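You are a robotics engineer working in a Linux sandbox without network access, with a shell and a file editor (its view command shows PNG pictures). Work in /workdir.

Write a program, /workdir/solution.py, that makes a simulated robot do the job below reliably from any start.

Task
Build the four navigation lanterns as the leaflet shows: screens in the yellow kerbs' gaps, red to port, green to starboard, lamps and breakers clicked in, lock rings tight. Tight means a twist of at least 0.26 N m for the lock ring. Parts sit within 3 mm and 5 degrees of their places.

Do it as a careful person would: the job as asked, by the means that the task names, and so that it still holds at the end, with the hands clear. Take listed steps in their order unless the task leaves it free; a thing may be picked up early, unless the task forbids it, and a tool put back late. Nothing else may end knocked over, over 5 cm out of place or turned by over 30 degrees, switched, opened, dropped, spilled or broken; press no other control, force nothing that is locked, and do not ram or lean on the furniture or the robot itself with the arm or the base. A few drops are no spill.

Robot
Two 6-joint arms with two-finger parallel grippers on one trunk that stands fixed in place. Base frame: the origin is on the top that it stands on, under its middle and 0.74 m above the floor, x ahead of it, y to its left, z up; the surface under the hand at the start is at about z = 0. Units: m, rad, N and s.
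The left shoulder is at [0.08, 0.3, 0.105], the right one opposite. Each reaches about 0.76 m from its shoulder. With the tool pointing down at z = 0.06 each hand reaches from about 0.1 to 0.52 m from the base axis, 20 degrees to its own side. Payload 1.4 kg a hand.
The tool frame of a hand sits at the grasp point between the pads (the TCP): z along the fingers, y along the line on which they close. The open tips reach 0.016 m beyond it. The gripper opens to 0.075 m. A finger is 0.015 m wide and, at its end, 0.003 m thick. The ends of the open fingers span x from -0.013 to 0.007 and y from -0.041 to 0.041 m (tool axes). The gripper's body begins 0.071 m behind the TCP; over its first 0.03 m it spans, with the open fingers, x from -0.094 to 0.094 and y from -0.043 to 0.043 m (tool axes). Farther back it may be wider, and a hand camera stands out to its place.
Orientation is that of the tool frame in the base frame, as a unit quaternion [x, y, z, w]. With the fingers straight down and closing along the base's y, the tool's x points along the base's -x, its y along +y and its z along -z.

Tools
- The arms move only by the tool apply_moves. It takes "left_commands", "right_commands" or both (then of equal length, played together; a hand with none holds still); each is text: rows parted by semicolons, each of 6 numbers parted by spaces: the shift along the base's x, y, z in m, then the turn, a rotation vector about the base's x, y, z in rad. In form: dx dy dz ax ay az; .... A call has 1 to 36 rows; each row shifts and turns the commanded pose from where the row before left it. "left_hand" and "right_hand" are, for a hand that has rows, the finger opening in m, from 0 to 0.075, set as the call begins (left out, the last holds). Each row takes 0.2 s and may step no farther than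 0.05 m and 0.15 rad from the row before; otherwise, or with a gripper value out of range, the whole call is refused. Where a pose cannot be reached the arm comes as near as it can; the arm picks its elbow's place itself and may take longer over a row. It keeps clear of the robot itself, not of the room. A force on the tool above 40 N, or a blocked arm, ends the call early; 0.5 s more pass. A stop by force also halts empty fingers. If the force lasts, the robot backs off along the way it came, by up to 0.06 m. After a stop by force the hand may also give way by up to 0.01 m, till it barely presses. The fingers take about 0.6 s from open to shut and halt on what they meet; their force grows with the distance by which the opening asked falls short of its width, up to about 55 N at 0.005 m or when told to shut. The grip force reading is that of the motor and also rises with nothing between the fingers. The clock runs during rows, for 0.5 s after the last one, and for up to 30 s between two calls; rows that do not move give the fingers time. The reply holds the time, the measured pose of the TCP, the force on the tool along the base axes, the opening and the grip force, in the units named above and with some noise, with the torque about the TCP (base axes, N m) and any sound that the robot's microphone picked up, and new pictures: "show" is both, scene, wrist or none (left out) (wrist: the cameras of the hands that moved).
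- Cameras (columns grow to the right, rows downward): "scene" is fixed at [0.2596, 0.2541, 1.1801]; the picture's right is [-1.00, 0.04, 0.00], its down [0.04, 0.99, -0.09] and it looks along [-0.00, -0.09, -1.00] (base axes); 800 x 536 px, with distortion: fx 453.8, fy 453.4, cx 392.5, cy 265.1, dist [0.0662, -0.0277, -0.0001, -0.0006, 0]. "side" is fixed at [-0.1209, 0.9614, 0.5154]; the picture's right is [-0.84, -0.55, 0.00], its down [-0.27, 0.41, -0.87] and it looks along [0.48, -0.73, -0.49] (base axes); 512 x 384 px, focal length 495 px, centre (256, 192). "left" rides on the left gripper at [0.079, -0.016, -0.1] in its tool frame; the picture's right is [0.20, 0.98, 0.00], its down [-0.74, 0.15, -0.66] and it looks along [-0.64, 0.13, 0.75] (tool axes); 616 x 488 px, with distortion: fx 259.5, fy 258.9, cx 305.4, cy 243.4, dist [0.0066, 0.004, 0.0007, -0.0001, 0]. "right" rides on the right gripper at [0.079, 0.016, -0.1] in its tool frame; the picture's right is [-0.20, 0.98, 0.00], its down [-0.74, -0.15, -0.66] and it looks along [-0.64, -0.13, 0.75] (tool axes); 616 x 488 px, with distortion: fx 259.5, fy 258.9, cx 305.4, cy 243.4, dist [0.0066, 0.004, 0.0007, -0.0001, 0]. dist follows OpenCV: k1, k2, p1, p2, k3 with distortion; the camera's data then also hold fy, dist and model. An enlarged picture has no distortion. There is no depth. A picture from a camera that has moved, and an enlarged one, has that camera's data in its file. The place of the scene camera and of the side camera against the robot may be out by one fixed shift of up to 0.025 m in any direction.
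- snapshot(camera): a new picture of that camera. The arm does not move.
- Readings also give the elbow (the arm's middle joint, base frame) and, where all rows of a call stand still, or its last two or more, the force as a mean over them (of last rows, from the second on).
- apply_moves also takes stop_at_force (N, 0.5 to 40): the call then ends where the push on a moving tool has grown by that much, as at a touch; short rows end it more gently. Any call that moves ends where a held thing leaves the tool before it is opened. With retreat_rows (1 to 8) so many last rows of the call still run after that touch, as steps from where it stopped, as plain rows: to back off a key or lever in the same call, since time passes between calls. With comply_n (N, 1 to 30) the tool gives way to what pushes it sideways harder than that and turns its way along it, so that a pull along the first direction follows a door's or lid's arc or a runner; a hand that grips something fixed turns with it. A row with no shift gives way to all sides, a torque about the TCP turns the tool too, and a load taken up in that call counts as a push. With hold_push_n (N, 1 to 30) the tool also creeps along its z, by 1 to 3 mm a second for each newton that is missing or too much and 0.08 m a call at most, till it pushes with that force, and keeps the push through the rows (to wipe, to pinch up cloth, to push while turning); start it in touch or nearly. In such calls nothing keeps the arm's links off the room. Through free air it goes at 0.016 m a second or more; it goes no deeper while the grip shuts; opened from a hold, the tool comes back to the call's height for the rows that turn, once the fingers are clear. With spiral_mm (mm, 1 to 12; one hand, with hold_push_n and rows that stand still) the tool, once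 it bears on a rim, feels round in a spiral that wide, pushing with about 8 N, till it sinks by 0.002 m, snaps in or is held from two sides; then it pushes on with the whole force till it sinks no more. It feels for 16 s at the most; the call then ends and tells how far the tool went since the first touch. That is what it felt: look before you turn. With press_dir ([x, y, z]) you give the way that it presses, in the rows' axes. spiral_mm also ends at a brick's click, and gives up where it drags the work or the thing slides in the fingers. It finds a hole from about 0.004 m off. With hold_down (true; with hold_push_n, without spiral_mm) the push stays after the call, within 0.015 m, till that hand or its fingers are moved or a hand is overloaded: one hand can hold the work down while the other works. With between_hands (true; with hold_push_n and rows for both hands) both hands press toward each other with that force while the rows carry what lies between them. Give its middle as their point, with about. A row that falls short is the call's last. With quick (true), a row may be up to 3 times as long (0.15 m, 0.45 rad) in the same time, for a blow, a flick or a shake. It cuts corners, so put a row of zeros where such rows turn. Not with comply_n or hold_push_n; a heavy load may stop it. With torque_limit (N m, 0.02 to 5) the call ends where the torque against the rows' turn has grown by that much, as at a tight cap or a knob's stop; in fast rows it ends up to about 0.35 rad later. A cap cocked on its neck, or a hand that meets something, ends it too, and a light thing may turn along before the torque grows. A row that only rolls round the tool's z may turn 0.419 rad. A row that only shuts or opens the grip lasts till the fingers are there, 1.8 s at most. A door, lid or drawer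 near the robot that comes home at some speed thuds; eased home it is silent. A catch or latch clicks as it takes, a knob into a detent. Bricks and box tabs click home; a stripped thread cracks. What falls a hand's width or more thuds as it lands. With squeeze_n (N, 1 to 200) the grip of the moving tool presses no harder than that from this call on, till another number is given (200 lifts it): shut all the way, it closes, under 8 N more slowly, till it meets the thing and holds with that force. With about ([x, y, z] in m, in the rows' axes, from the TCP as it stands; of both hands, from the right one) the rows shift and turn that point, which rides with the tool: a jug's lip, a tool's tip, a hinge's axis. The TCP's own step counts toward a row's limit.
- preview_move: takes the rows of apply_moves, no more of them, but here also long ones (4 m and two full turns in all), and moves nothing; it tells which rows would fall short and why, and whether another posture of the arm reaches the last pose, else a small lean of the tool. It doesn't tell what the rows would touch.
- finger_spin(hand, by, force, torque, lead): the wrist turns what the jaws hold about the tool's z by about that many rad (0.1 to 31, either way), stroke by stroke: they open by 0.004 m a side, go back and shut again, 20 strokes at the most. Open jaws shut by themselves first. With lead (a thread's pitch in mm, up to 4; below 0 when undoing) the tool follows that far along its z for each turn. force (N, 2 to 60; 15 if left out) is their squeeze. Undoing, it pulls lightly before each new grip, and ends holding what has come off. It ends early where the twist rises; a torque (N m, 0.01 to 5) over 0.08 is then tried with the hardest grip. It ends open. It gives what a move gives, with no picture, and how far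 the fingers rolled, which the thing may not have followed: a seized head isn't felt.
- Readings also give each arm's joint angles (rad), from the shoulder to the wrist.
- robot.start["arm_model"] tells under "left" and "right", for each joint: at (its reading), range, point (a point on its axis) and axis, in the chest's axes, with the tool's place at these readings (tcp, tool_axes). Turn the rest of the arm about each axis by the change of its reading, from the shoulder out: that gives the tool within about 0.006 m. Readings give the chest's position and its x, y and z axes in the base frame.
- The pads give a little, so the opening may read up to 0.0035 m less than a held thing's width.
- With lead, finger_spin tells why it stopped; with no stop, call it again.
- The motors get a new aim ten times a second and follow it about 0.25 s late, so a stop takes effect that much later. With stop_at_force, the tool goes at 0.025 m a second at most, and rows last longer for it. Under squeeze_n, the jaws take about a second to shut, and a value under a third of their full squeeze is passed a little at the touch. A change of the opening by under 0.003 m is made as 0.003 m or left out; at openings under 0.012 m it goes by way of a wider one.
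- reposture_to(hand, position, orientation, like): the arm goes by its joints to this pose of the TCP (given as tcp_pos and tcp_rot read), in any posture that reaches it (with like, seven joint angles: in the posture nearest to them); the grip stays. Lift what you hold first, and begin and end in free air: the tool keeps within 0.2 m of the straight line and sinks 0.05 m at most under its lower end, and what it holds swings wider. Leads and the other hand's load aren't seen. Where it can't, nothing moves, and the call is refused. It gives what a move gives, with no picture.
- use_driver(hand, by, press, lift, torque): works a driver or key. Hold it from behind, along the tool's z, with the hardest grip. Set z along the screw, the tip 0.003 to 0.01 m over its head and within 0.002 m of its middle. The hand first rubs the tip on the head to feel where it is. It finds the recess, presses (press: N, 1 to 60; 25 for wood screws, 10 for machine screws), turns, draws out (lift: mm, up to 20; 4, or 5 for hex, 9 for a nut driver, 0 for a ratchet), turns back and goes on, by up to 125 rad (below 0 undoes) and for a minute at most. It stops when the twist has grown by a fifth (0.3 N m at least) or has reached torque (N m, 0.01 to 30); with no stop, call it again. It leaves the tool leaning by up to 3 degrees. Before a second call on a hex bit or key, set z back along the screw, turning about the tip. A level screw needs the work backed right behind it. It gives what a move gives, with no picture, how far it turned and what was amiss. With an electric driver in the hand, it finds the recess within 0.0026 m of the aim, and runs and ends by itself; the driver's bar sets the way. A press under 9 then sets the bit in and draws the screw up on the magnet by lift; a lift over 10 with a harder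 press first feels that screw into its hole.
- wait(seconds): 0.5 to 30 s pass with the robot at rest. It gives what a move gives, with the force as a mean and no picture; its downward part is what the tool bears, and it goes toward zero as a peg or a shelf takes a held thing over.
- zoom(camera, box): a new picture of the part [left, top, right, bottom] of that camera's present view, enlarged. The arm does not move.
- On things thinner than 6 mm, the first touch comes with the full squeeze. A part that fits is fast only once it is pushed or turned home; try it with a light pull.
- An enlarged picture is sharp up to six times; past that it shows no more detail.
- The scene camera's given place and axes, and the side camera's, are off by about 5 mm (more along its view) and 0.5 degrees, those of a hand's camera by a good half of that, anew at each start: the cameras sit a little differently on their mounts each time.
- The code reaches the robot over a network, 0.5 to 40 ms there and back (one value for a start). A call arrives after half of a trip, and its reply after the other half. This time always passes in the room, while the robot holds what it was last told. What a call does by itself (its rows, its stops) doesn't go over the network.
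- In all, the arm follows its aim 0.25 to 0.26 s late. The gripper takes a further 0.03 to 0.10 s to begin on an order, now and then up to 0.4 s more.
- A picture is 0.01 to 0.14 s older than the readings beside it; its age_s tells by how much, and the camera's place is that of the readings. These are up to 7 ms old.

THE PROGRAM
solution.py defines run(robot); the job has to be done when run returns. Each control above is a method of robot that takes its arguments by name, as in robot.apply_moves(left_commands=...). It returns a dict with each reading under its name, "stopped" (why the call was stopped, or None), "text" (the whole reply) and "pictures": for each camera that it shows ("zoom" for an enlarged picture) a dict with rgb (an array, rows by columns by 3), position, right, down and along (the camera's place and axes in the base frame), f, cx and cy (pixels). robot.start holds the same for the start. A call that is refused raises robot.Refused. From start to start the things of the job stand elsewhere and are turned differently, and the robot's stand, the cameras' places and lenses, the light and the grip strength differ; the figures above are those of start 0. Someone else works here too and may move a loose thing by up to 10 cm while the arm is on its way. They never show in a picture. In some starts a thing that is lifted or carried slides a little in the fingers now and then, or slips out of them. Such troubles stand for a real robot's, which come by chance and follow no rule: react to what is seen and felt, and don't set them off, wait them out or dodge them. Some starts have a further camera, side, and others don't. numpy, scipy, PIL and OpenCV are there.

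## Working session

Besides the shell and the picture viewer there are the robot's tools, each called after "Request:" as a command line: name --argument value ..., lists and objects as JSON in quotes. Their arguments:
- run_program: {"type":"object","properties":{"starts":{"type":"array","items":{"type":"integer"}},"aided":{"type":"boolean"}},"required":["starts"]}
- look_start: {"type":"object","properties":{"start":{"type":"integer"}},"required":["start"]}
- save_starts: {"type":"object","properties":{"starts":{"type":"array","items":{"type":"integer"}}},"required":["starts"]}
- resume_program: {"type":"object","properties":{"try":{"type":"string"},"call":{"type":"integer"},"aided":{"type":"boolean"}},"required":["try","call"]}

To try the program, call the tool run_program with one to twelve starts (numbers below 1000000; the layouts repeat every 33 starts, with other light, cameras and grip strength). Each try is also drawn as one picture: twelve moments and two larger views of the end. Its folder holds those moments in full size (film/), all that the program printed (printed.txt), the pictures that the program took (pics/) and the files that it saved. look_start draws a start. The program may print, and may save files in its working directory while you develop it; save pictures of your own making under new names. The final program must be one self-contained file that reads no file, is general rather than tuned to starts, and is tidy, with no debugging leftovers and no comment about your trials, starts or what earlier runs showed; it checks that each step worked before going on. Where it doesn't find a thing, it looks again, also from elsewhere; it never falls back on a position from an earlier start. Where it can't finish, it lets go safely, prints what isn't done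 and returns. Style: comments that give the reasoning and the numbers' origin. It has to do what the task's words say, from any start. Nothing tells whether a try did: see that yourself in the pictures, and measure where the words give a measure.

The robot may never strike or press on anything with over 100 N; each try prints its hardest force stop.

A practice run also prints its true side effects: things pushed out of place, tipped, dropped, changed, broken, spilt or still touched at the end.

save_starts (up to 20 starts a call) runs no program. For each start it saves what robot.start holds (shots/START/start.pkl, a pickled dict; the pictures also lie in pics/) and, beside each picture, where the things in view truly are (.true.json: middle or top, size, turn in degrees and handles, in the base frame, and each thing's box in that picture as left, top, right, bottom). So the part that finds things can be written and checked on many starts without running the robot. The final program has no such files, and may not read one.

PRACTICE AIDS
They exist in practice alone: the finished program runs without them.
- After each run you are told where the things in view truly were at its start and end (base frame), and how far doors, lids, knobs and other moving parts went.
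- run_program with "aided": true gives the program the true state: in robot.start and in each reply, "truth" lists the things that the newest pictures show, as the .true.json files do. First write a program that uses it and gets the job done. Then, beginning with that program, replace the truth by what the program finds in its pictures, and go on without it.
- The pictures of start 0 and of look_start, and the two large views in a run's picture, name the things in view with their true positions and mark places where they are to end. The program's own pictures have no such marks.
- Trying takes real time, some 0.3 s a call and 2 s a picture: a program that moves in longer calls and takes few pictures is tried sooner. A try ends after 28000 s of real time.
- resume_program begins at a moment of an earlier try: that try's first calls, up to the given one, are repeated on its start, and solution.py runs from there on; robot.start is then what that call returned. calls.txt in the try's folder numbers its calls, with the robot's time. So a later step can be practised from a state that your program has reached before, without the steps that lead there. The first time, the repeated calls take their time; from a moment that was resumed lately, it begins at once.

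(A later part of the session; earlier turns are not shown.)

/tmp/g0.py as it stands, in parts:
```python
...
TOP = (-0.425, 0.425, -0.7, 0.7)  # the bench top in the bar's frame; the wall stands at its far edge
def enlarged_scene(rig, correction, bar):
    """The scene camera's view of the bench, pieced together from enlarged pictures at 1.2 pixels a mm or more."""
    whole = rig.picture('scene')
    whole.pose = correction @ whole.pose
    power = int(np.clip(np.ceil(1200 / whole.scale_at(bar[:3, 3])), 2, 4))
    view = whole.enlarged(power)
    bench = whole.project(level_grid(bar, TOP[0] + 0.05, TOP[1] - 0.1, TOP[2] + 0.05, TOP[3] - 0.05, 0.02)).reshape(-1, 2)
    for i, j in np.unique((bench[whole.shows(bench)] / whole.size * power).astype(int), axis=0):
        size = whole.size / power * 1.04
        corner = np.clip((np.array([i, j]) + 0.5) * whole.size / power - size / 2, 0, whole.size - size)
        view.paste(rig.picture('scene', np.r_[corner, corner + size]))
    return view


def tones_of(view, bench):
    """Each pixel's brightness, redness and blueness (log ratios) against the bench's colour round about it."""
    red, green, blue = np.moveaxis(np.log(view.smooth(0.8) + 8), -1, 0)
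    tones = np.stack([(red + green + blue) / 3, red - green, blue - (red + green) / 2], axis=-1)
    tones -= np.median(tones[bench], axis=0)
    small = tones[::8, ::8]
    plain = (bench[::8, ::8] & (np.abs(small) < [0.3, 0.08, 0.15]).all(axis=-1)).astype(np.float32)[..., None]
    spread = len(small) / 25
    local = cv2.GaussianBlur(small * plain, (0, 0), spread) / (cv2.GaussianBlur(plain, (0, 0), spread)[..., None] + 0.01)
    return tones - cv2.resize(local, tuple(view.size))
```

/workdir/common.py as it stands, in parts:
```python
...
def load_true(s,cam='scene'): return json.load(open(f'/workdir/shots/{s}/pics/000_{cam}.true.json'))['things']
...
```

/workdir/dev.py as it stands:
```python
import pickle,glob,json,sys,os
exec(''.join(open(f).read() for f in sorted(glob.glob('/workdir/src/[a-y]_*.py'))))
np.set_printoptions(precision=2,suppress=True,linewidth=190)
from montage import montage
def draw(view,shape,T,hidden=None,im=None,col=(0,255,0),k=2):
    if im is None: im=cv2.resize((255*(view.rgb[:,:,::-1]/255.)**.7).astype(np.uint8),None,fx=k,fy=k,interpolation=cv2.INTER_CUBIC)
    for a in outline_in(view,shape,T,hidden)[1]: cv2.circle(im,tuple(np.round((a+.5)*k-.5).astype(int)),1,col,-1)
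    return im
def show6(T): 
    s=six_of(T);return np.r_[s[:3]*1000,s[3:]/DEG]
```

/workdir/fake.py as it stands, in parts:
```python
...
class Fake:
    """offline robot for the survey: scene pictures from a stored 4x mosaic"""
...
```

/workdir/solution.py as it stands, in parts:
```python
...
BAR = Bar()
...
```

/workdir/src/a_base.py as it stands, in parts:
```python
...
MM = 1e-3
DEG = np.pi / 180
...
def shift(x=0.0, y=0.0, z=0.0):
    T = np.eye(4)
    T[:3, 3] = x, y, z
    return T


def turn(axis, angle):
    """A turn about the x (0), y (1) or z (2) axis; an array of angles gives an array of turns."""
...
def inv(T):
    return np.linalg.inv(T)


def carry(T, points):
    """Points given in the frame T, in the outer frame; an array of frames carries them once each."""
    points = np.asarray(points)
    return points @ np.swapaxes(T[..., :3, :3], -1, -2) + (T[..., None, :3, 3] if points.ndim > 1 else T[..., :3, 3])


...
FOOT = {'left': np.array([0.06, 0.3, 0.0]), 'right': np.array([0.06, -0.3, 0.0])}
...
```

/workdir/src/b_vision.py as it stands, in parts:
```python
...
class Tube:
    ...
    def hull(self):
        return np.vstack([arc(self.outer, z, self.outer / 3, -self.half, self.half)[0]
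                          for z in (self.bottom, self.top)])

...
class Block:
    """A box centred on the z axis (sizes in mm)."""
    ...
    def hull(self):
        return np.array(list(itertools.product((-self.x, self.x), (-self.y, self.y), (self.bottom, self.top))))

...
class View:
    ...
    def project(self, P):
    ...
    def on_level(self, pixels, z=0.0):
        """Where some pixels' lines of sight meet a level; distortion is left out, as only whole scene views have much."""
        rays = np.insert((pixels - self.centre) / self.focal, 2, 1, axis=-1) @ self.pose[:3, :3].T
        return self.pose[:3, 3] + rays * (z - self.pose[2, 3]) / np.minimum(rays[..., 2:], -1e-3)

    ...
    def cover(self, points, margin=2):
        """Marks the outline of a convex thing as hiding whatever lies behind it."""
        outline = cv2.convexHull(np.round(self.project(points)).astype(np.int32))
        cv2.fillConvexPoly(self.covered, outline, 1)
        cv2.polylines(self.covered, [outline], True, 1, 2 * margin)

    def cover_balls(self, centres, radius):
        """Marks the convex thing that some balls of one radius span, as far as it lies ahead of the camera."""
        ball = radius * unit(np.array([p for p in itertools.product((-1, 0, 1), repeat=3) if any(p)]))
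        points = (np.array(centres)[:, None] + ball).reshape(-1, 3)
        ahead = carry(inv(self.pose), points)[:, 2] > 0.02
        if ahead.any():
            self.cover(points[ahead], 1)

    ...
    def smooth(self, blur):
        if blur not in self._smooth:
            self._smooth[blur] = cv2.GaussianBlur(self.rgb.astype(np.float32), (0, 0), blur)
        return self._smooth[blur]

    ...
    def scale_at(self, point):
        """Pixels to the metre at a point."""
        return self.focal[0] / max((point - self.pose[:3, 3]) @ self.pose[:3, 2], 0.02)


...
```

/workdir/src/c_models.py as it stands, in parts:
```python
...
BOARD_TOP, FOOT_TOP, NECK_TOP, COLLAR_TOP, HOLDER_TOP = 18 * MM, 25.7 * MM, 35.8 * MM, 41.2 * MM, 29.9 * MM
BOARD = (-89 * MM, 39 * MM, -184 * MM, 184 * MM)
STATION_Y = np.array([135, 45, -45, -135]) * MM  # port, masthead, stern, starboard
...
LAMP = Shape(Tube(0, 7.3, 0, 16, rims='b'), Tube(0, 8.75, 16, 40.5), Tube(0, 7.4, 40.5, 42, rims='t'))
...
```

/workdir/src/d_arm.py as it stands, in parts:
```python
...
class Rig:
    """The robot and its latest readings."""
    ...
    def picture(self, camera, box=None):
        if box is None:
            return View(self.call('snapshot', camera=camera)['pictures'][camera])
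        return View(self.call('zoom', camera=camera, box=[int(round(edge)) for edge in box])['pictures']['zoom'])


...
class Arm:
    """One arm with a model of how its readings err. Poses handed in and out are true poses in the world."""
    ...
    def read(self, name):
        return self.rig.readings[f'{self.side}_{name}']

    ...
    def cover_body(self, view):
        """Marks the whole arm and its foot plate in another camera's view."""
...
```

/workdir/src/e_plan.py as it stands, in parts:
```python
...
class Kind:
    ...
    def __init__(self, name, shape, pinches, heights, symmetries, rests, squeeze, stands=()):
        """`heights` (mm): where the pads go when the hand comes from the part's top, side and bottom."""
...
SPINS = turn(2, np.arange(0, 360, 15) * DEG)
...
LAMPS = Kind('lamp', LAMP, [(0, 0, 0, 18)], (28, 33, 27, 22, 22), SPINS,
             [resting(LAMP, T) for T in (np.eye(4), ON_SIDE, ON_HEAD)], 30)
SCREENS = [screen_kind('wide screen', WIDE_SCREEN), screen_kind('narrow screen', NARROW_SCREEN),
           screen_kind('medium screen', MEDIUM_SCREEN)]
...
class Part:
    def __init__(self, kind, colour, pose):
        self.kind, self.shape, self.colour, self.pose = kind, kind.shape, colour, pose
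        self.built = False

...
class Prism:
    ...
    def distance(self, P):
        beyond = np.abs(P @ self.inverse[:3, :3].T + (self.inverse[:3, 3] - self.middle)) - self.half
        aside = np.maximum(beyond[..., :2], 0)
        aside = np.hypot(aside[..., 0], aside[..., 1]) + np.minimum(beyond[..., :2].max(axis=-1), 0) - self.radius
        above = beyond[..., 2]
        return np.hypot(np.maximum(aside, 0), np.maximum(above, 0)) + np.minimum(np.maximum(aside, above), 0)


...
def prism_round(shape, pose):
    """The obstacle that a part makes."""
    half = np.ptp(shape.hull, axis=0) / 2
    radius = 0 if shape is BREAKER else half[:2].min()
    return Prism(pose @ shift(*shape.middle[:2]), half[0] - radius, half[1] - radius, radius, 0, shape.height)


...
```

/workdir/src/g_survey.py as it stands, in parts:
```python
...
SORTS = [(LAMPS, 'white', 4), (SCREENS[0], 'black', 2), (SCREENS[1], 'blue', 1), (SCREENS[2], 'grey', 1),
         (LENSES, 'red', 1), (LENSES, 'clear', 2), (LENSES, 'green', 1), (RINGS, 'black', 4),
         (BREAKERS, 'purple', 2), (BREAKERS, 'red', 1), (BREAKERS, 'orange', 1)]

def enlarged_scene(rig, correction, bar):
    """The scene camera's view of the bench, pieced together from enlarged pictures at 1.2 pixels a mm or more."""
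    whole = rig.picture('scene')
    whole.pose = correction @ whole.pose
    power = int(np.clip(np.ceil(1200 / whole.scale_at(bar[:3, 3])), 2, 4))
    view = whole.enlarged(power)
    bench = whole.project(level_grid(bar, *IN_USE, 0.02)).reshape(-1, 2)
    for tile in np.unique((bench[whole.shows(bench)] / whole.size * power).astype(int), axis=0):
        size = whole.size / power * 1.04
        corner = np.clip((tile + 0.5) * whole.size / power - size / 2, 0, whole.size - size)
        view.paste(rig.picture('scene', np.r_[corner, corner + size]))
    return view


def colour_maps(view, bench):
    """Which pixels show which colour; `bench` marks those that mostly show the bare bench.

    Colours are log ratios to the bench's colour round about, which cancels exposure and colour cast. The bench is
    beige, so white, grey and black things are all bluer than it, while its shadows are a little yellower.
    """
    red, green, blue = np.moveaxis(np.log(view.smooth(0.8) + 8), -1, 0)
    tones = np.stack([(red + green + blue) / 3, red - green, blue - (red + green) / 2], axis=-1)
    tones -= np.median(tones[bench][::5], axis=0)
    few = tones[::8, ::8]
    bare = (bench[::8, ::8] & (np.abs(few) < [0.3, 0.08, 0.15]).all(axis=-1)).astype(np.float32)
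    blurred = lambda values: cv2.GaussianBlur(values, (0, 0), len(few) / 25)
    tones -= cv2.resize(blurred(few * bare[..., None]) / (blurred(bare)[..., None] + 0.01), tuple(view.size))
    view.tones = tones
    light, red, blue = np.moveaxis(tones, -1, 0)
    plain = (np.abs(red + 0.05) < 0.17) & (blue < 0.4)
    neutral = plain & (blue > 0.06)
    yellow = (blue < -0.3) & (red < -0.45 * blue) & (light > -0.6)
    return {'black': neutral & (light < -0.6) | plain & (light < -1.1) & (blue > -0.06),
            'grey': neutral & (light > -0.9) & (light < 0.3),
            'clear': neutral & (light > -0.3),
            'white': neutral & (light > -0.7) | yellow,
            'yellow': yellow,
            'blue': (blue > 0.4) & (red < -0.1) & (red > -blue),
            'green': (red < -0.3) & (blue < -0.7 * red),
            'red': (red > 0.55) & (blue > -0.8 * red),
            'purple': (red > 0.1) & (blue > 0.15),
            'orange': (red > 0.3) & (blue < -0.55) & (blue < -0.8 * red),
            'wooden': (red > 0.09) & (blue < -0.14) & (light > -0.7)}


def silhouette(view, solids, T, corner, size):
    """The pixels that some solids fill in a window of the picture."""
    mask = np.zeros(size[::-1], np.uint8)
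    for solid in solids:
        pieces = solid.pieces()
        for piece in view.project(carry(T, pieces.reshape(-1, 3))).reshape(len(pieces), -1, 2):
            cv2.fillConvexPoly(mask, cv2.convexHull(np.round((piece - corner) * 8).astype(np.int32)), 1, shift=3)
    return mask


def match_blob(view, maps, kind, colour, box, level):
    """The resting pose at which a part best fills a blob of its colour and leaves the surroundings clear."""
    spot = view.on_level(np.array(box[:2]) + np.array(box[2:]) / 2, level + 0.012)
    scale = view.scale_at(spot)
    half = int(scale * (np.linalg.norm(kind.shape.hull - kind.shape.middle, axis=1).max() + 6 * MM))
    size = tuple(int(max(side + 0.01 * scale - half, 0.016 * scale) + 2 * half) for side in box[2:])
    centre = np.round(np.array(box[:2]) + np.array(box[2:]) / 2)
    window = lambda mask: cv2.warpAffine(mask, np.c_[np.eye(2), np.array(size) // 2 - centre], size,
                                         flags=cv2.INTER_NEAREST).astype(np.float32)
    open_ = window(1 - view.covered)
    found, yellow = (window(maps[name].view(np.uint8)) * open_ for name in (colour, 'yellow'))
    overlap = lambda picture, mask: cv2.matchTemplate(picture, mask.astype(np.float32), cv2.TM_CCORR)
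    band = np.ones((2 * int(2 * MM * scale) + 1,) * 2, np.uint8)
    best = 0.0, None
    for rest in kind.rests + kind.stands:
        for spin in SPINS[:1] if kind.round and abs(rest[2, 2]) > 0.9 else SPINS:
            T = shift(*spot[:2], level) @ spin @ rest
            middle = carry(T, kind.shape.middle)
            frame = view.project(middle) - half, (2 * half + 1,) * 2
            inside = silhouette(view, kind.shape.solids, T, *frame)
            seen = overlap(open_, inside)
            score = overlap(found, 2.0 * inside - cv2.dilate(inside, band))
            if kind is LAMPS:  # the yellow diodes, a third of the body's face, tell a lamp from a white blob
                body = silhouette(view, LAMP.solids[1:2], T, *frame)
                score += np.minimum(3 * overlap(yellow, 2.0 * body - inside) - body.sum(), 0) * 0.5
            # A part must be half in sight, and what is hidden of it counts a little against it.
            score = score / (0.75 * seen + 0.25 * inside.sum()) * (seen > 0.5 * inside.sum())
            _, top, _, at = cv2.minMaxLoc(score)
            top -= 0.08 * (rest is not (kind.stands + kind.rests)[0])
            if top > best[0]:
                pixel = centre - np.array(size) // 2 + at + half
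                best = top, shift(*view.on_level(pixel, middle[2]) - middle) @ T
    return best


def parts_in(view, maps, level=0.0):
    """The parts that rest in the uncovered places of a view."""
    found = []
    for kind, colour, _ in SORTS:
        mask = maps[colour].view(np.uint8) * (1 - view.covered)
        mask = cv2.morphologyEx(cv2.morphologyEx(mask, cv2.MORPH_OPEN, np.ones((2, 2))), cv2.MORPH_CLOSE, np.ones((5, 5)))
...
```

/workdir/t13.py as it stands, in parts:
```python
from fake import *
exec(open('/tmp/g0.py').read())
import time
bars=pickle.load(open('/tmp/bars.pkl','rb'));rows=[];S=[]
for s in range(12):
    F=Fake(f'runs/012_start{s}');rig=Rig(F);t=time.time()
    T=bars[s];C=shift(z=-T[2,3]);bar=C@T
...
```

View /tmp/m1.png

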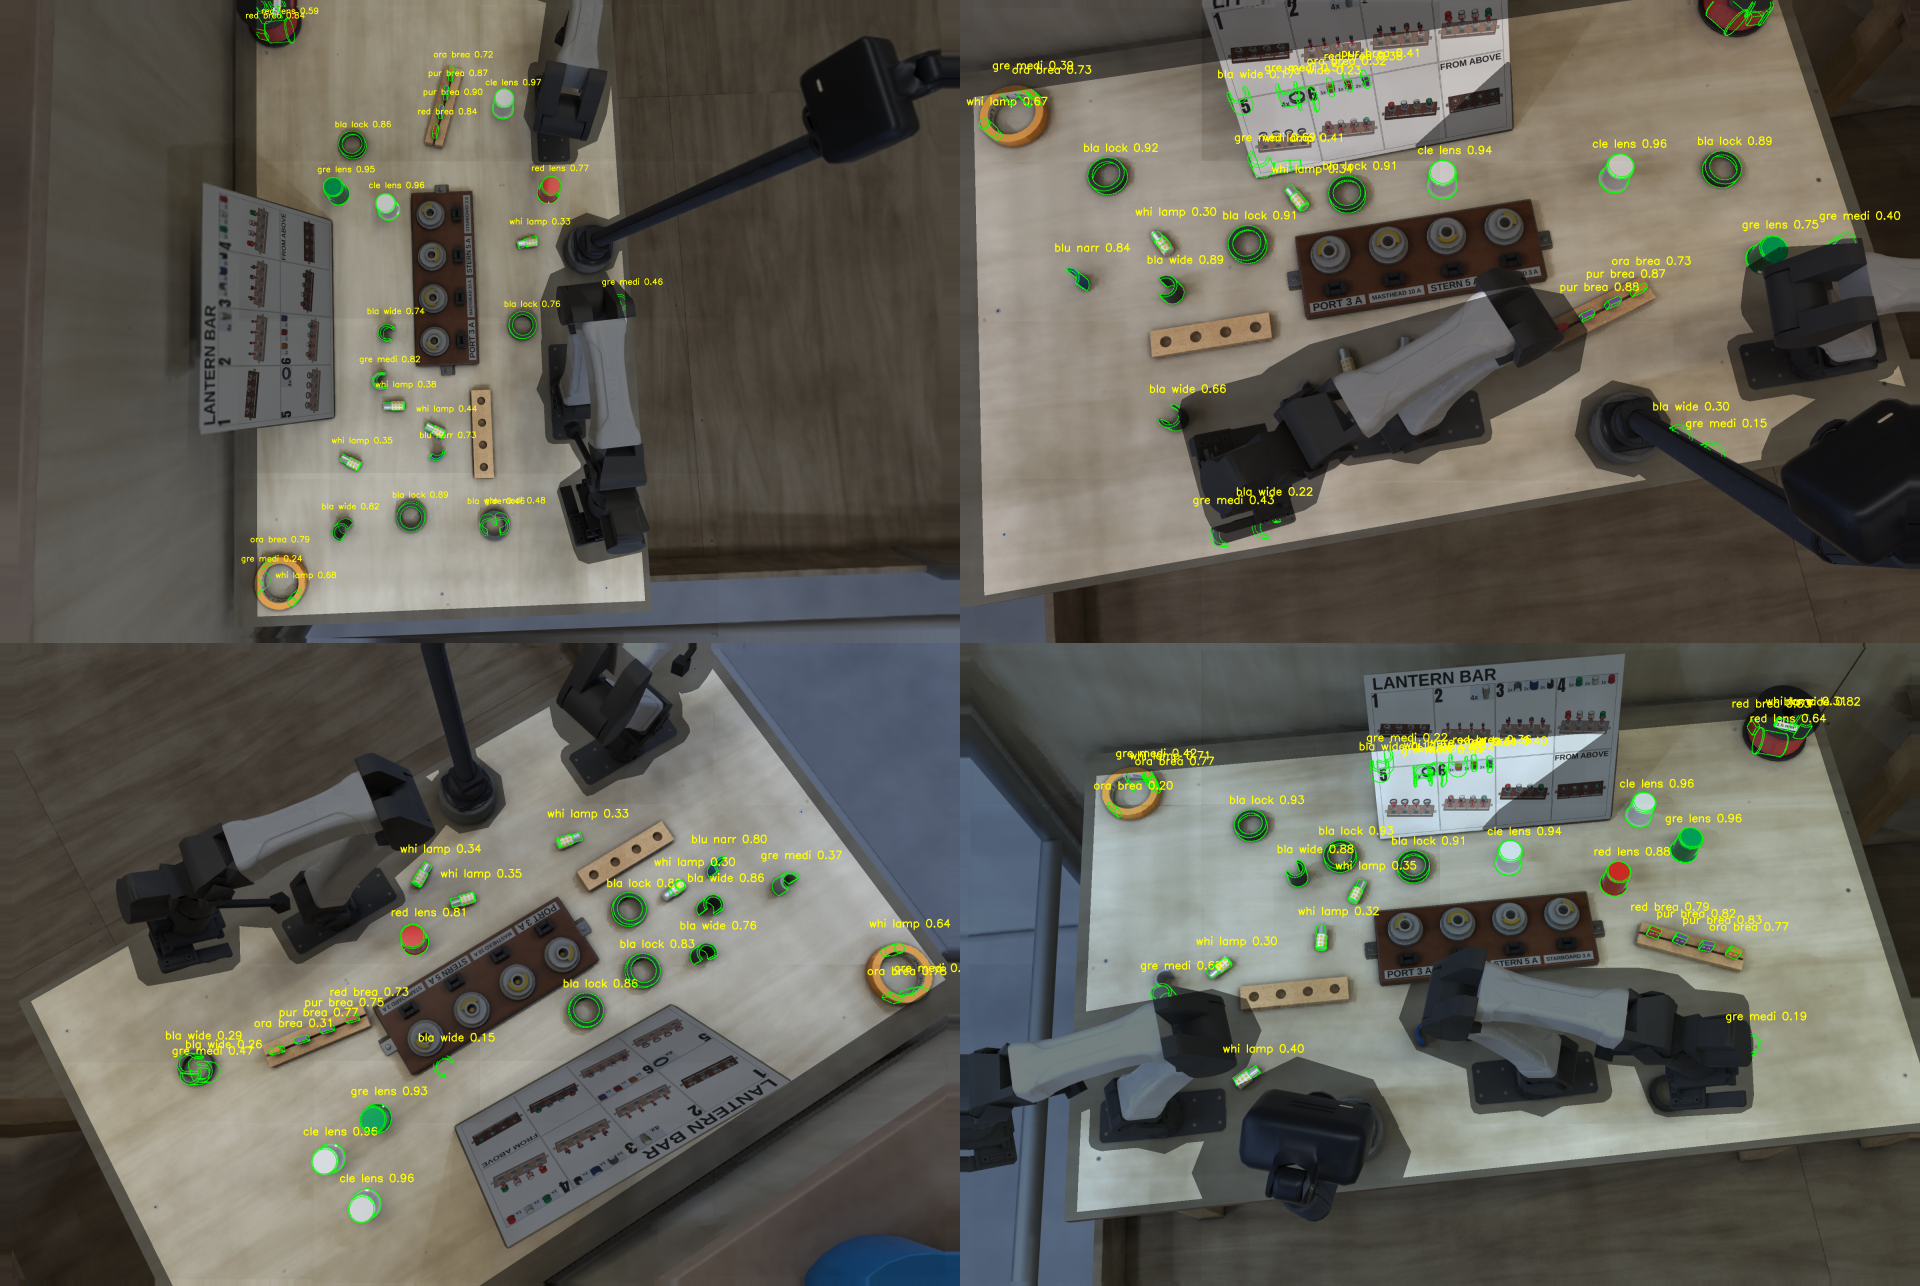

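```bash
cd /workdir && python3 - <<'EOF'
p='/workdir/src/g_survey.py';s=open(p).read()
a=s.index('def enlarged_scene');b=s.index('def silhouette')
s=s[:a]+'''def colour_maps(view, bench):
    """Which pixels show which colour; `bench` marks those that mostly show the bare bench.

    Colours are log ratios to the bench's colour round about, which cancels exposure and colour cast. The bench is
    beige, so white, grey and black things are all bluer than it (by 0.1 to 0.2), while its shadows are yellower.
    The other limits lie midway between the measured colours of the parts, the wooden holders and the bench.
    """
    red, green, blue = np.moveaxis(np.log(view.smooth(0.8) + 8), -1, 0)
    tones = np.stack([(red + green + blue) / 3, red - green, blue - (red + green) / 2], axis=-1)
    few, bench = tones[::8, ::8], bench[::8, ::8]
    usual = np.median(few[bench], axis=0)
    bare = (bench & (np.abs(few - usual) < [0.3, 0.08, 0.15]).all(axis=-1)).astype(np.float32)[..., None]
    blurred = lambda values: np.atleast_3d(cv2.GaussianBlur(values, (0, 0), len(few) / 25))
    tones -= cv2.resize(usual + blurred((few - usual) * bare) / (blurred(bare) + 0.01), tuple(view.size))
    light, red, blue = np.moveaxis(tones, -1, 0)
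    plain = (np.abs(red + 0.05) < 0.17) & (blue < 0.4)
    neutral = plain & (blue > 0.06)
    dark = neutral & (light < -0.25) | plain & (light < -0.7) & (blue > 0.03 + 0.15 * (light + 0.7))
    yellow = (blue < -0.17) & (red < -0.42 * blue) & (light > -0.45)
    white = neutral & (light > -0.7) | yellow | (light > 0.15) & (red < 0.08)
    maps = {'black': dark, 'grey': (neutral | dark) & (light < 0.3), 'clear': neutral & (light > -0.3),
            'white': cv2.morphologyEx(white.view(np.uint8), cv2.MORPH_CLOSE, np.ones((3, 3))) > 0,
            'blue': (blue > 0.35) & (red < -0.1) & (red > -blue), 'green': (red < -0.3) & (blue < -0.7 * red),
            'red': (red > 0.45) & (blue > -0.8 * red), 'purple': (red > 0.1) & (blue > 0.15),
            'orange': (red > 0.2) & (blue < -0.42) & (blue < -1.3 * red)}
    maps['any'] = np.any(list(maps.values()), axis=0)
    return {**maps, 'yellow': yellow, 'wooden': (red > 0.09) & (blue < -0.14) & (light > -0.7),
            'facing up': plain & (blue > 0.11), 'light': light}


'''+s[b:]
a=s.index('def match_blob')
s=s[:a]+'''def match_blob(view, maps, kind, colour, box, level):
    """How well a resting part can fill a blob of its colour and leave the surroundings clear, and at what pose."""
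    centre = np.round(box[:2] + box[2:] / 2).astype(int)
    spot = view.on_level(centre, level + 0.012)
    scale = view.scale_at(spot)
    half = int(scale * (np.linalg.norm(kind.shape.hull - kind.shape.middle, axis=1).max() + 6 * MM))
    size = (np.maximum(box[2:] + 0.01 * scale - half, 0.016 * scale) + 2 * half).astype(int)
    corner = centre - size // 2
    window = lambda picture: cv2.warpAffine(picture.view(np.uint8), np.c_[np.eye(2), -corner], tuple(size),
                                            flags=cv2.INTER_NEAREST).astype(np.float32)
    shown = window(1 - view.covered)
    found, yellow = window(maps[colour]) * shown, window(maps['yellow']) * shown
    overlap = lambda picture, mask: cv2.matchTemplate(picture, mask.astype(np.float32), cv2.TM_CCORR)
    band = np.ones((2 * int(2 * MM * scale) + 1,) * 2, np.uint8)
    best = 0.0, None
    for rank, rest in enumerate(kind.stands + kind.rests):
        for spin in SPINS[:1] if kind.round and abs(rest[2, 2]) > 0.9 else SPINS:
            T = shift(*spot[:2], level) @ spin @ rest
            middle = carry(T, kind.shape.middle)
            frame = view.project(middle) - half, (2 * half + 1,) * 2
            inside = silhouette(view, kind.shape.solids, T, *frame)
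            score = overlap(found, 2.0 * inside - cv2.dilate(inside, band))
            if kind is LAMPS:  # the yellow diodes, a quarter of the body's face, tell the body from the cap
                body = silhouette(view, LAMP.solids[1:2], T, *frame)
                score += 0.5 * np.minimum(4 * overlap(yellow, 2.0 * body - inside) - body.sum(), 0)
            # What is hidden of a part counts half against it; of two like readings, the usual rest wins.
            _, top, _, at = cv2.minMaxLoc(2 * score / (overlap(shown, inside) + inside.sum()) - 0.06 * min(rank, 1))
            if top > best[0]:
                best = top, shift(*view.on_level(corner + at + half, middle[2]) - middle) @ T
    return best


def blobs_in(mask):
    """Numbers the connected patches of a mask, less its specks and cracks; also gives their boxes and areas."""
    mask = cv2.morphologyEx(mask.view(np.uint8), cv2.MORPH_OPEN, np.ones((2, 2)))
    return cv2.connectedComponentsWithStats(cv2.morphologyEx(mask, cv2.MORPH_CLOSE, np.ones((5, 5))))[1:3]


def overlapping(part, other):
    """Whether one part's middle lies in or next to the other: then both are readings of one thing."""
    return any(prism_round(a.shape, a.pose).distance(b.middle()) < 6 * MM for a, b in ((part, other), (other, part)))


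def surest_apart(parts):
    kept = []
    for part in sorted(parts, key=lambda part: -part.score):
        if not any(overlapping(part, other) for other in kept):
            kept.append(part)
    return kept


def parts_in(view, maps, level=0.0):
    """The parts that rest on a level in the uncovered places of a view."""
    found = []
    for kind, colour, _ in SORTS:
        least = max(0.1 * np.prod(np.sort(np.ptp(kind.shape.hull, axis=0))[:2]), 6e-5)
        for stats in blobs_in(maps[colour] & (view.covered == 0))[1][1:]:
            scale = view.scale_at(view.on_level(stats[:2] + stats[2:4] / 2))
            if stats[4] < least * scale ** 2 or stats[2:4].max() > 0.16 * scale:
                continue
            score, pose = match_blob(view, maps, kind, colour, stats[:4], level)
            if score > 0.4:
                part = Part(kind, colour, pose, score)
                part.pixels = silhouette(view, part.shape.solids, pose, 0, view.size).view(bool).nonzero()
                # Black and grey screens are much alike in shape, but their lit faces differ clearly.
                lit = np.percentile(np.r_[maps['light'][part.pixels][maps['facing up'][part.pixels]], -1], 75)
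                part.lit = lit
                if kind not in SCREENS or colour == 'blue' or (lit > -0.35) == (colour == 'grey'):
                    found.append(part)
    found = surest_apart(found)
    # Pieces of a bigger thing, such as a roll of tape, can look like parts; parts fill all of their blob.
    blobs, stats = blobs_in(maps['any'] & (view.covered == 0))
    filled = sum(np.bincount(blobs[part.pixels], minlength=len(stats)) for part in found)
    for part in found: part.share = (filled / stats[:, 4])[np.bincount(blobs[part.pixels], minlength=2)[1:].argmax() + 1]
    return [part for part in found if part.share > 0.0]


LEAFLET = Block(2, 420, 0, 297)  # an A3 card on a stand behind the bar
LEAFLET_LEAN = 30 * DEG


def find_leaflet(view, pale, bar):
    """The pose at which the leaflet covers most of the pale pixels and least of the others."""
    merit = np.where(cv2.morphologyEx(pale.view(np.uint8), cv2.MORPH_CLOSE, np.ones((9, 9))), 1, -1) * (view.covered == 0)
    pose = lambda x: bar @ shift(x[0], x[1]) @ turn(2, 3 * x[2]) @ turn(1, LEAFLET_LEAN + (x[3] * 3 if len(x) > 3 else 0)) @ np.diag([1, 1, 1 + 3 * x[4] if len(x) > 3 else 1, 1])
    misfit = lambda x: -merit[silhouette(view, [LEAFLET], pose(x), 0, view.size) > 0].sum()
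    x = np.array(min(itertools.product(np.arange(0.06, 0.3, 0.04), np.arange(-0.12, 0.13, 0.04), [0.0], [0], [0]), key=misfit))
    for stride in np.array([20, 20, 10, 10, 10, 5, 5, 5, 2, 2, 2]) * MM:
        x = min(x + stride * np.array(list(itertools.product((0, -1, 1), repeat=len(x)))), key=misfit)
    print('leaflet', x, (LEAFLET_LEAN + x[3] * 3) / DEG, 297 * (1 + 3 * x[4]))
    return pose(x)
'''
open(p,'w').write(s)
p='/workdir/src/e_plan.py';s=open(p).read()
s=s.replace('''    def __init__(self, kind, colour, pose):
        self.kind, self.shape, self.colour, self.pose = kind, kind.shape, colour, pose
''','''    def __init__(self, kind, colour, pose, score=1.0):
        self.kind, self.shape, self.colour, self.pose = kind, kind.shape, colour, pose
        self.score = score  # how sure the sighting of it was, up to 1
''')
open(p,'w').write(s)
EOF
cat > t14.py <<'EOF'
from fake import *
import time
exec(open('/tmp/g0.py').read().split('TOP = ')[1].split('\n',1)[1].split('def tones_of')[0].replace('TOP[0] + 0.05, TOP[1] - 0.1, TOP[2] + 0.05, TOP[3] - 0.05','*IN_USE'))
bars=pickle.load(open('/tmp/bars.pkl','rb'));ims=[]
for s in map(int,sys.argv[1:]):
    F=Fake(f'runs/012_start{s}');rig=Rig(F);arms=[Arm(rig,k) for k in FOOT];t=time.time()
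    T=bars[s];C=shift(z=-T[2,3]);bar=C@T
    def prep(v):
        for a in arms: a.cover_body(v)
        v.cover_balls([(0,0,0),(-.18,0,.56)],.04);v.cover_balls([(0,0,.02)],.07);v.cover_balls([(-.14,0,.65)],.09)
        v.cover(carry(bar,[(x,y,z) for x in BOARD[:2] for y in BOARD[2:] for z in(0,BOARD_TOP)]),3);v.cover(carry(bar@shift(-.025),Block(30,410,0,3).hull()),3)
        for y in STATION_Y: v.cover(carry(bar@shift(0,y),BAR.lantern.hull),2)
        px=np.moveaxis(np.indices(v.size),0,-1).swapaxes(0,1);L=carry(inv(bar),v.on_level(px))
        return ((L[...,0]>IN_USE[0])&(L[...,0]<IN_USE[1])&(np.abs(L[...,1])<IN_USE[3]))
    w=rig.picture('scene');w.pose=C@w.pose;u=prep(w);lf=find_leaflet(w,colour_maps(w,u&(w.covered==0))['clear'],bar)
    v=enlarged_scene(rig,C,bar);u=prep(v);v.covered[~u]=1;v.cover(carry(lf,LEAFLET.hull()),6)
    maps=colour_maps(v,v.covered==0)
    P=parts_in(v,maps);print(s,round(time.time()-t,1),len(P))
    im=v.rgb[:,:,::-1].copy();im[v.covered>0]//=2
    tr=load_true(s);o=[]
    for p in P:
        c=np.round(v.project(p.middle())).astype(int)-40
        o.append(f'{p.colour[:3]}{p.kind.name[:3]} {p.score:.2f}/{p.share:.1f}'+(f' L{p.lit:.2f}' if p.kind in SCREENS else '')+('' if abs(p.pose[2,2]-(p.kind is not LAMPS))<.1 else ' REST'))
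        draw(v,p.shape,p.pose,im=im,k=1);cv2.putText(im,f'{p.colour[:3]} {p.kind.name[:4]} {p.score:.2f}',tuple(c),0,.9,(0,255,255),2)
    print('  ',', '.join(sorted(o)))
    ims.append(cv2.resize(im,(960,643),interpolation=cv2.INTER_AREA))
while len(ims)%2: ims.append(0*ims[0])
cv2.imwrite('/tmp/m1.png',np.vstack([np.hstack(ims[k:k+2]) for k in range(0,len(ims),2)]))
EOF
python3 t14.py 0 1 2 3 4 5 6 7 8 9 10 11 2>&1
```

```text
leaflet [ 0.22  0.08 -0.   -0.    0.  ] 29.82811266146075 297.0
0 11.3 27
   blaloc 0.72/0.7, blaloc 0.79/0.7, blaloc 0.85/0.9, blaloc 0.87/0.9, blawid 0.63/0.5 L-1.00, blawid 0.82/0.7 L-0.83, blawid 0.82/0.8 L-0.92, blawid 0.84/0.5 L-1.03, blunar 0.81/0.8 L-0.83, clelen 0.96/1.0, clelen 0.97/1.0, grelen 0.96/1.0, gremed 0.83/0.8 L-0.05, orabre 0.76/0.3, orabre 0.86/0.9, purbre 0.87/0.9, purbre 0.90/0.9, redbre 0.84/0.5, redbre 0.93/0.9, redlen 0.63/0.5 REST, redlen 0.86/1.0, whilam 0.43/0.3 REST, whilam 0.60/0.3 REST, whilam 0.71/0.9, whilam 0.74/1.0, whilam 0.76/1.0, whilam 0.80/1.0
leaflet [0.35 0.02 0.09 0.08 0.01] 43.579099744600505 304.128
1 12.0 27
   blaloc 0.69/0.7 REST, blaloc 0.86/0.8, blaloc 0.93/0.9, blaloc 0.93/0.9, blaloc 0.95/0.9, blawid 0.71/0.7 L-1.09, blawid 0.91/1.0 L-0.87, blunar 0.88/0.8 L-0.24, clelen 0.43/0.4, clelen 0.81/0.1 REST, clelen 0.94/1.0, grelen 0.95/1.0, gremed 0.92/1.0 L-0.03, orabre 0.74/0.2, purbre 0.40/0.1, purbre 0.67/1.0, redbre 0.45/0.1, redbre 0.76/0.7, redbre 0.88/1.0, redlen 0.63/0.7 REST, redlen 0.91/1.0, whilam 0.41/0.7, whilam 0.62/0.2 REST, whilam 0.70/1.0, whilam 0.72/1.0, whilam 0.77/1.0, whilam 0.78/0.7 REST
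leaflet [ 0.35  0.05  0.06  0.04 -0.01] 36.18794418741289 288.09
2 11.9 26
   blaloc 0.69/0.5 REST, blaloc 0.88/0.8, blaloc 0.92/0.9, blaloc 0.93/0.9, blaloc 0.93/0.9, blawid 0.40/0.9 L-0.56, blawid 0.61/0.7 L-1.04, blawid 0.65/0.9 L-0.79, blawid 0.90/0.9 L-0.90, blunar 0.85/0.8 L-0.22, clelen 0.44/0.4 REST, clelen 0.84/0.2 REST, clelen 0.94/1.0, clelen 0.96/1.0, grelen 0.63/1.0, gremed 0.49/0.2 L0.31, orabre 0.75/0.3 REST, orabre 0.87/0.9, purbre 0.41/0.1, purbre 0.86/1.0, purbre 0.88/1.0, redbre 0.83/0.7, redlen 0.72/0.7 REST, whilam 0.63/0.3 REST, whilam 0.70/0.9 REST, whilam 0.72/0.8 REST
leaflet [ 0.21 -0.08  0.   -0.   -0.01] 29.312450645843008 291.654
3 9.1 22
   blaloc 0.79/0.5, blaloc 0.86/0.8, blaloc 0.87/0.8, blaloc 0.87/0.9, blawid 0.84/0.9 L-0.90, blawid 0.87/0.9 L-0.90, blunar 0.58/0.5 L-0.78, clelen 0.96/1.0, clelen 0.97/1.0, grelen 0.97/1.0, gremed 0.69/1.0 L-0.03, orabre 0.79/0.2, orabre 0.82/0.9, purbre 0.88/1.0, purbre 0.89/0.9, redbre 0.87/0.9, redlen 0.83/1.0, whilam 0.55/0.2 REST, whilam 0.60/1.0, whilam 0.64/1.0, whilam 0.77/0.4, whilam 0.81/0.6 REST
leaflet [ 0.16  0.03  0.01  0.02 -0.05] 32.75019741662795 252.45
4 10.3 23
   blaloc 0.79/0.8, blaloc 0.85/0.8, blaloc 0.86/0.8, blaloc 0.86/0.8, blawid 0.89/0.9 L-0.85, blawid 0.91/0.9 L-0.82, blunar 0.84/0.7 L-0.44, clelen 0.95/1.0, clelen 0.96/1.0, grelen 0.93/1.0, gremed 0.45/0.1 L-0.20, gremed 0.75/0.9 L-0.12, orabre 0.79/0.2, orabre 0.85/0.9, purbre 0.75/1.0, purbre 0.77/1.0, redbre 0.84/0.9, redlen 0.84/1.0, whilam 0.43/0.2, whilam 0.70/0.8, whilam 0.72/1.0, whilam 0.74/0.6 REST, whilam 0.81/0.7 REST
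leaflet [ 0.17 -0.08  0.03  0.03 -0.01] 34.297183463481176 288.09
5 10.3 27
   blaloc 0.57/0.8 REST, blaloc 0.71/0.6 REST, blaloc 0.75/1.0 REST, blaloc 0.87/0.9, blaloc 0.93/0.9, blaloc 0.93/0.9, blawid 0.70/0.8 L-1.04, blawid 0.92/1.0 L-0.76, blawid 0.93/1.0 L-0.96, blunar 0.89/0.8 L-0.39, clelen 0.97/1.0, clelen 0.97/1.0, grelen 0.94/1.0, gremed 0.94/0.9 L-0.09, orabre 0.75/0.2, orabre 0.86/1.0, purbre 0.80/1.0, purbre 0.86/1.0, redbre 0.77/0.8, redbre 0.87/1.0, redlen 0.64/0.8 REST, redlen 0.87/1.0, whilam 0.45/1.0, whilam 0.59/0.2 REST, whilam 0.66/0.9, whilam 0.66/1.0, whilam 0.76/1.0
leaflet [ 0.08 -0.01 -0.01 -0.   -0.01] 29.82811266146075 291.654
6 10.6 26
   blaloc 0.78/0.5 REST, blaloc 0.80/0.7, blaloc 0.84/0.8, blaloc 0.88/0.9, blaloc 0.89/0.9, blawid 0.80/0.5 L-1.04 REST, blawid 0.90/0.9 L-0.76, blawid 0.90/1.0 L-0.78, blunar 0.88/0.9 L-0.15, clelen 0.96/1.0, clelen 0.97/1.0, grelen 0.81/1.0, gremed 0.47/0.4 L0.62, gremed 0.92/0.9 L-0.01, orabre 0.79/0.1, orabre 0.83/0.9, purbre 0.84/0.9, purbre 0.87/1.0, redbre 0.71/0.5 REST, redbre 0.74/0.7 REST, redbre 0.85/0.9, whilam 0.45/0.5, whilam 0.49/0.9 REST, whilam 0.54/1.0, whilam 0.57/0.9, whilam 0.59/1.0
leaflet [0.35 0.04 0.07 0.02 0.01] 33.60963410932418 302.346
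7 11.6 23
   blaloc 0.83/0.8, blaloc 0.91/0.9, blaloc 0.91/0.9, blaloc 0.92/0.9, blawid 0.82/0.5 L-1.08, blawid 0.83/0.8 L-0.78, blawid 0.90/0.9 L-0.78, blunar 0.86/0.8 L-0.26, clelen 0.78/0.2, clelen 0.97/1.0, grelen 0.95/1.0, orabre 0.80/0.2, orabre 0.88/1.0, purbre 0.87/0.9, purbre 0.87/1.0, redbre 0.82/0.5, redbre 0.88/0.9, redlen 0.60/0.5 REST, redlen 0.89/1.0, whilam 0.60/0.2 REST, whilam 0.75/1.0, whilam 0.76/1.0, whilam 0.79/0.7 REST
leaflet [ 0.22 -0.04 -0.01 -0.    0.01] 29.82811266146075 303.23699999999997
8 8.4 25
   blaloc 0.85/0.8, blaloc 0.89/0.9, blaloc 0.93/0.9, blawid 0.78/0.9 L-0.39 REST, blawid 0.80/0.4 L-1.01, blawid 0.86/0.8 L-0.97, blawid 0.92/1.0 L-0.91, blunar 0.83/0.7 L-0.38, clelen 0.95/1.0, clelen 0.96/1.0, grelen 0.93/1.0, gremed 0.90/0.9 L-0.08, orabre 0.80/0.2, orabre 0.90/0.9, purbre 0.86/1.0, purbre 0.89/0.9, redbre 0.82/0.4, redbre 0.91/0.9, redlen 0.63/0.4 REST, redlen 0.90/1.0, whilam 0.45/0.9, whilam 0.59/0.2 REST, whilam 0.75/1.0, whilam 0.77/0.6 REST, whilam 0.79/0.6 REST
leaflet [0.35 0.06 0.02 0.09 0.  ] 45.297973129992975 298.782
9 10.2 24
   blaloc 0.67/0.7 REST, blaloc 0.87/0.8, blaloc 0.92/0.9, blaloc 0.93/0.9, blawid 0.58/0.7 L-0.97, blawid 0.90/1.0 L-0.89, blunar 0.89/0.7 L-0.37, clelen 0.66/0.3 REST, clelen 0.96/1.0, clelen 0.96/1.0, grelen 0.80/1.0, gremed 0.85/0.9 L-0.09, orabre 0.77/0.2, orabre 0.79/0.8, purbre 0.78/1.0, purbre 0.82/0.8, redbre 0.79/0.7, redbre 0.80/0.8, redlen 0.75/0.7 REST, redlen 0.91/1.0, whilam 0.60/0.2 REST, whilam 0.68/1.0, whilam 0.70/0.9, whilam 0.73/1.0
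leaflet [ 0.2  -0.04 -0.01 -0.01  0.  ] 28.968675968764515 297.89099999999996
10 8.3 23
   blaloc 0.91/0.9, blaloc 0.91/0.9, blaloc 0.92/0.9, blawid 0.79/0.5 L-1.08, blawid 0.93/1.0 L-0.97, clelen 0.96/1.0, clelen 0.96/1.0, grelen 0.96/1.0, gremed 0.40/0.4 L0.06, gremed 0.84/0.5 L-0.14, orabre 0.79/0.4 REST, orabre 0.83/1.0, purbre 0.82/1.0, purbre 0.83/1.0, redbre 0.82/0.5, redbre 0.84/1.0, redlen 0.68/0.5 REST, redlen 0.92/1.0, whilam 0.64/0.4 REST, whilam 0.68/1.0, whilam 0.69/1.0, whilam 0.76/1.0, whilam 0.78/0.7 REST
leaflet [ 0.27 -0.02  0.05 -0.04 -0.07] 22.43695710427313 233.73899999999998
11 12.3 22
   blaloc 0.81/0.3 REST, blaloc 0.81/0.8, blaloc 0.82/0.8, blaloc 0.88/0.9, blaloc 0.92/0.9, blawid 0.89/1.0 L-0.91, blawid 0.90/0.9 L-0.90, clelen 0.96/1.0, clelen 0.96/1.0, grelen 0.93/1.0, orabre 0.81/0.3 REST, orabre 0.86/0.9, purbre 0.90/1.0, purbre 0.90/1.0, redbre 0.77/0.3, redbre 0.92/0.9, redlen 0.97/1.0, whilam 0.45/0.3, whilam 0.49/0.7 REST, whilam 0.62/1.0, whilam 0.66/0.8 REST, whilam 0.77/0.7 REST
```

```bash
cd /workdir && cat > t15.py <<'EOF'
from fake import *
exec(open('/tmp/g0.py').read().split('TOP = ')[1].split('\n',1)[1].split('def tones_of')[0].replace('TOP[0] + 0.05, TOP[1] - 0.1, TOP[2] + 0.05, TOP[3] - 0.05','*IN_USE'))
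bars=pickle.load(open('/tmp/bars.pkl','rb'));rows=[];W=[]
for s in (1,2,6,7,9,11):
    F=Fake(f'runs/012_start{s}');rig=Rig(F)
    T=bars[s];C=shift(z=-T[2,3]);bar=C@T
    def prep(v):
        px=np.moveaxis(np.indices(v.size),0,-1).swapaxes(0,1);L=carry(inv(bar),v.on_level(px))
        return ((L[...,0]>IN_USE[0])&(L[...,0]<IN_USE[1])&(np.abs(L[...,1])<IN_USE[3]))
    w=rig.picture('scene');w.pose=C@w.pose;m=colour_maps(w,prep(w));W.append(cv2.resize(np.dstack([m['clear'],m['white'],m['light']>.1]).astype(np.uint8)*255,(600,402)))
    v=enlarged_scene(rig,C,bar);m=colour_maps(v,prep(v));M=np.dstack([m['white'],m['white'],m['white']&~m['yellow']]).astype(np.uint8)*255
    for t in load_true(s):
        if 'lamp' in t['name']:
            u=tuple(v.project(np.array(t['centre'])));rows.append(np.vstack([cv2.getRectSubPix(x,(100,100),u) for x in (v.rgb,M)]))
cv2.imwrite('/tmp/m1.png',np.vstack([np.hstack(rows),np.hstack(W[:3]),np.hstack(W[3:])])[:,:,::-1])
EOF
python3 t15.py
```

```text
(no output)
```

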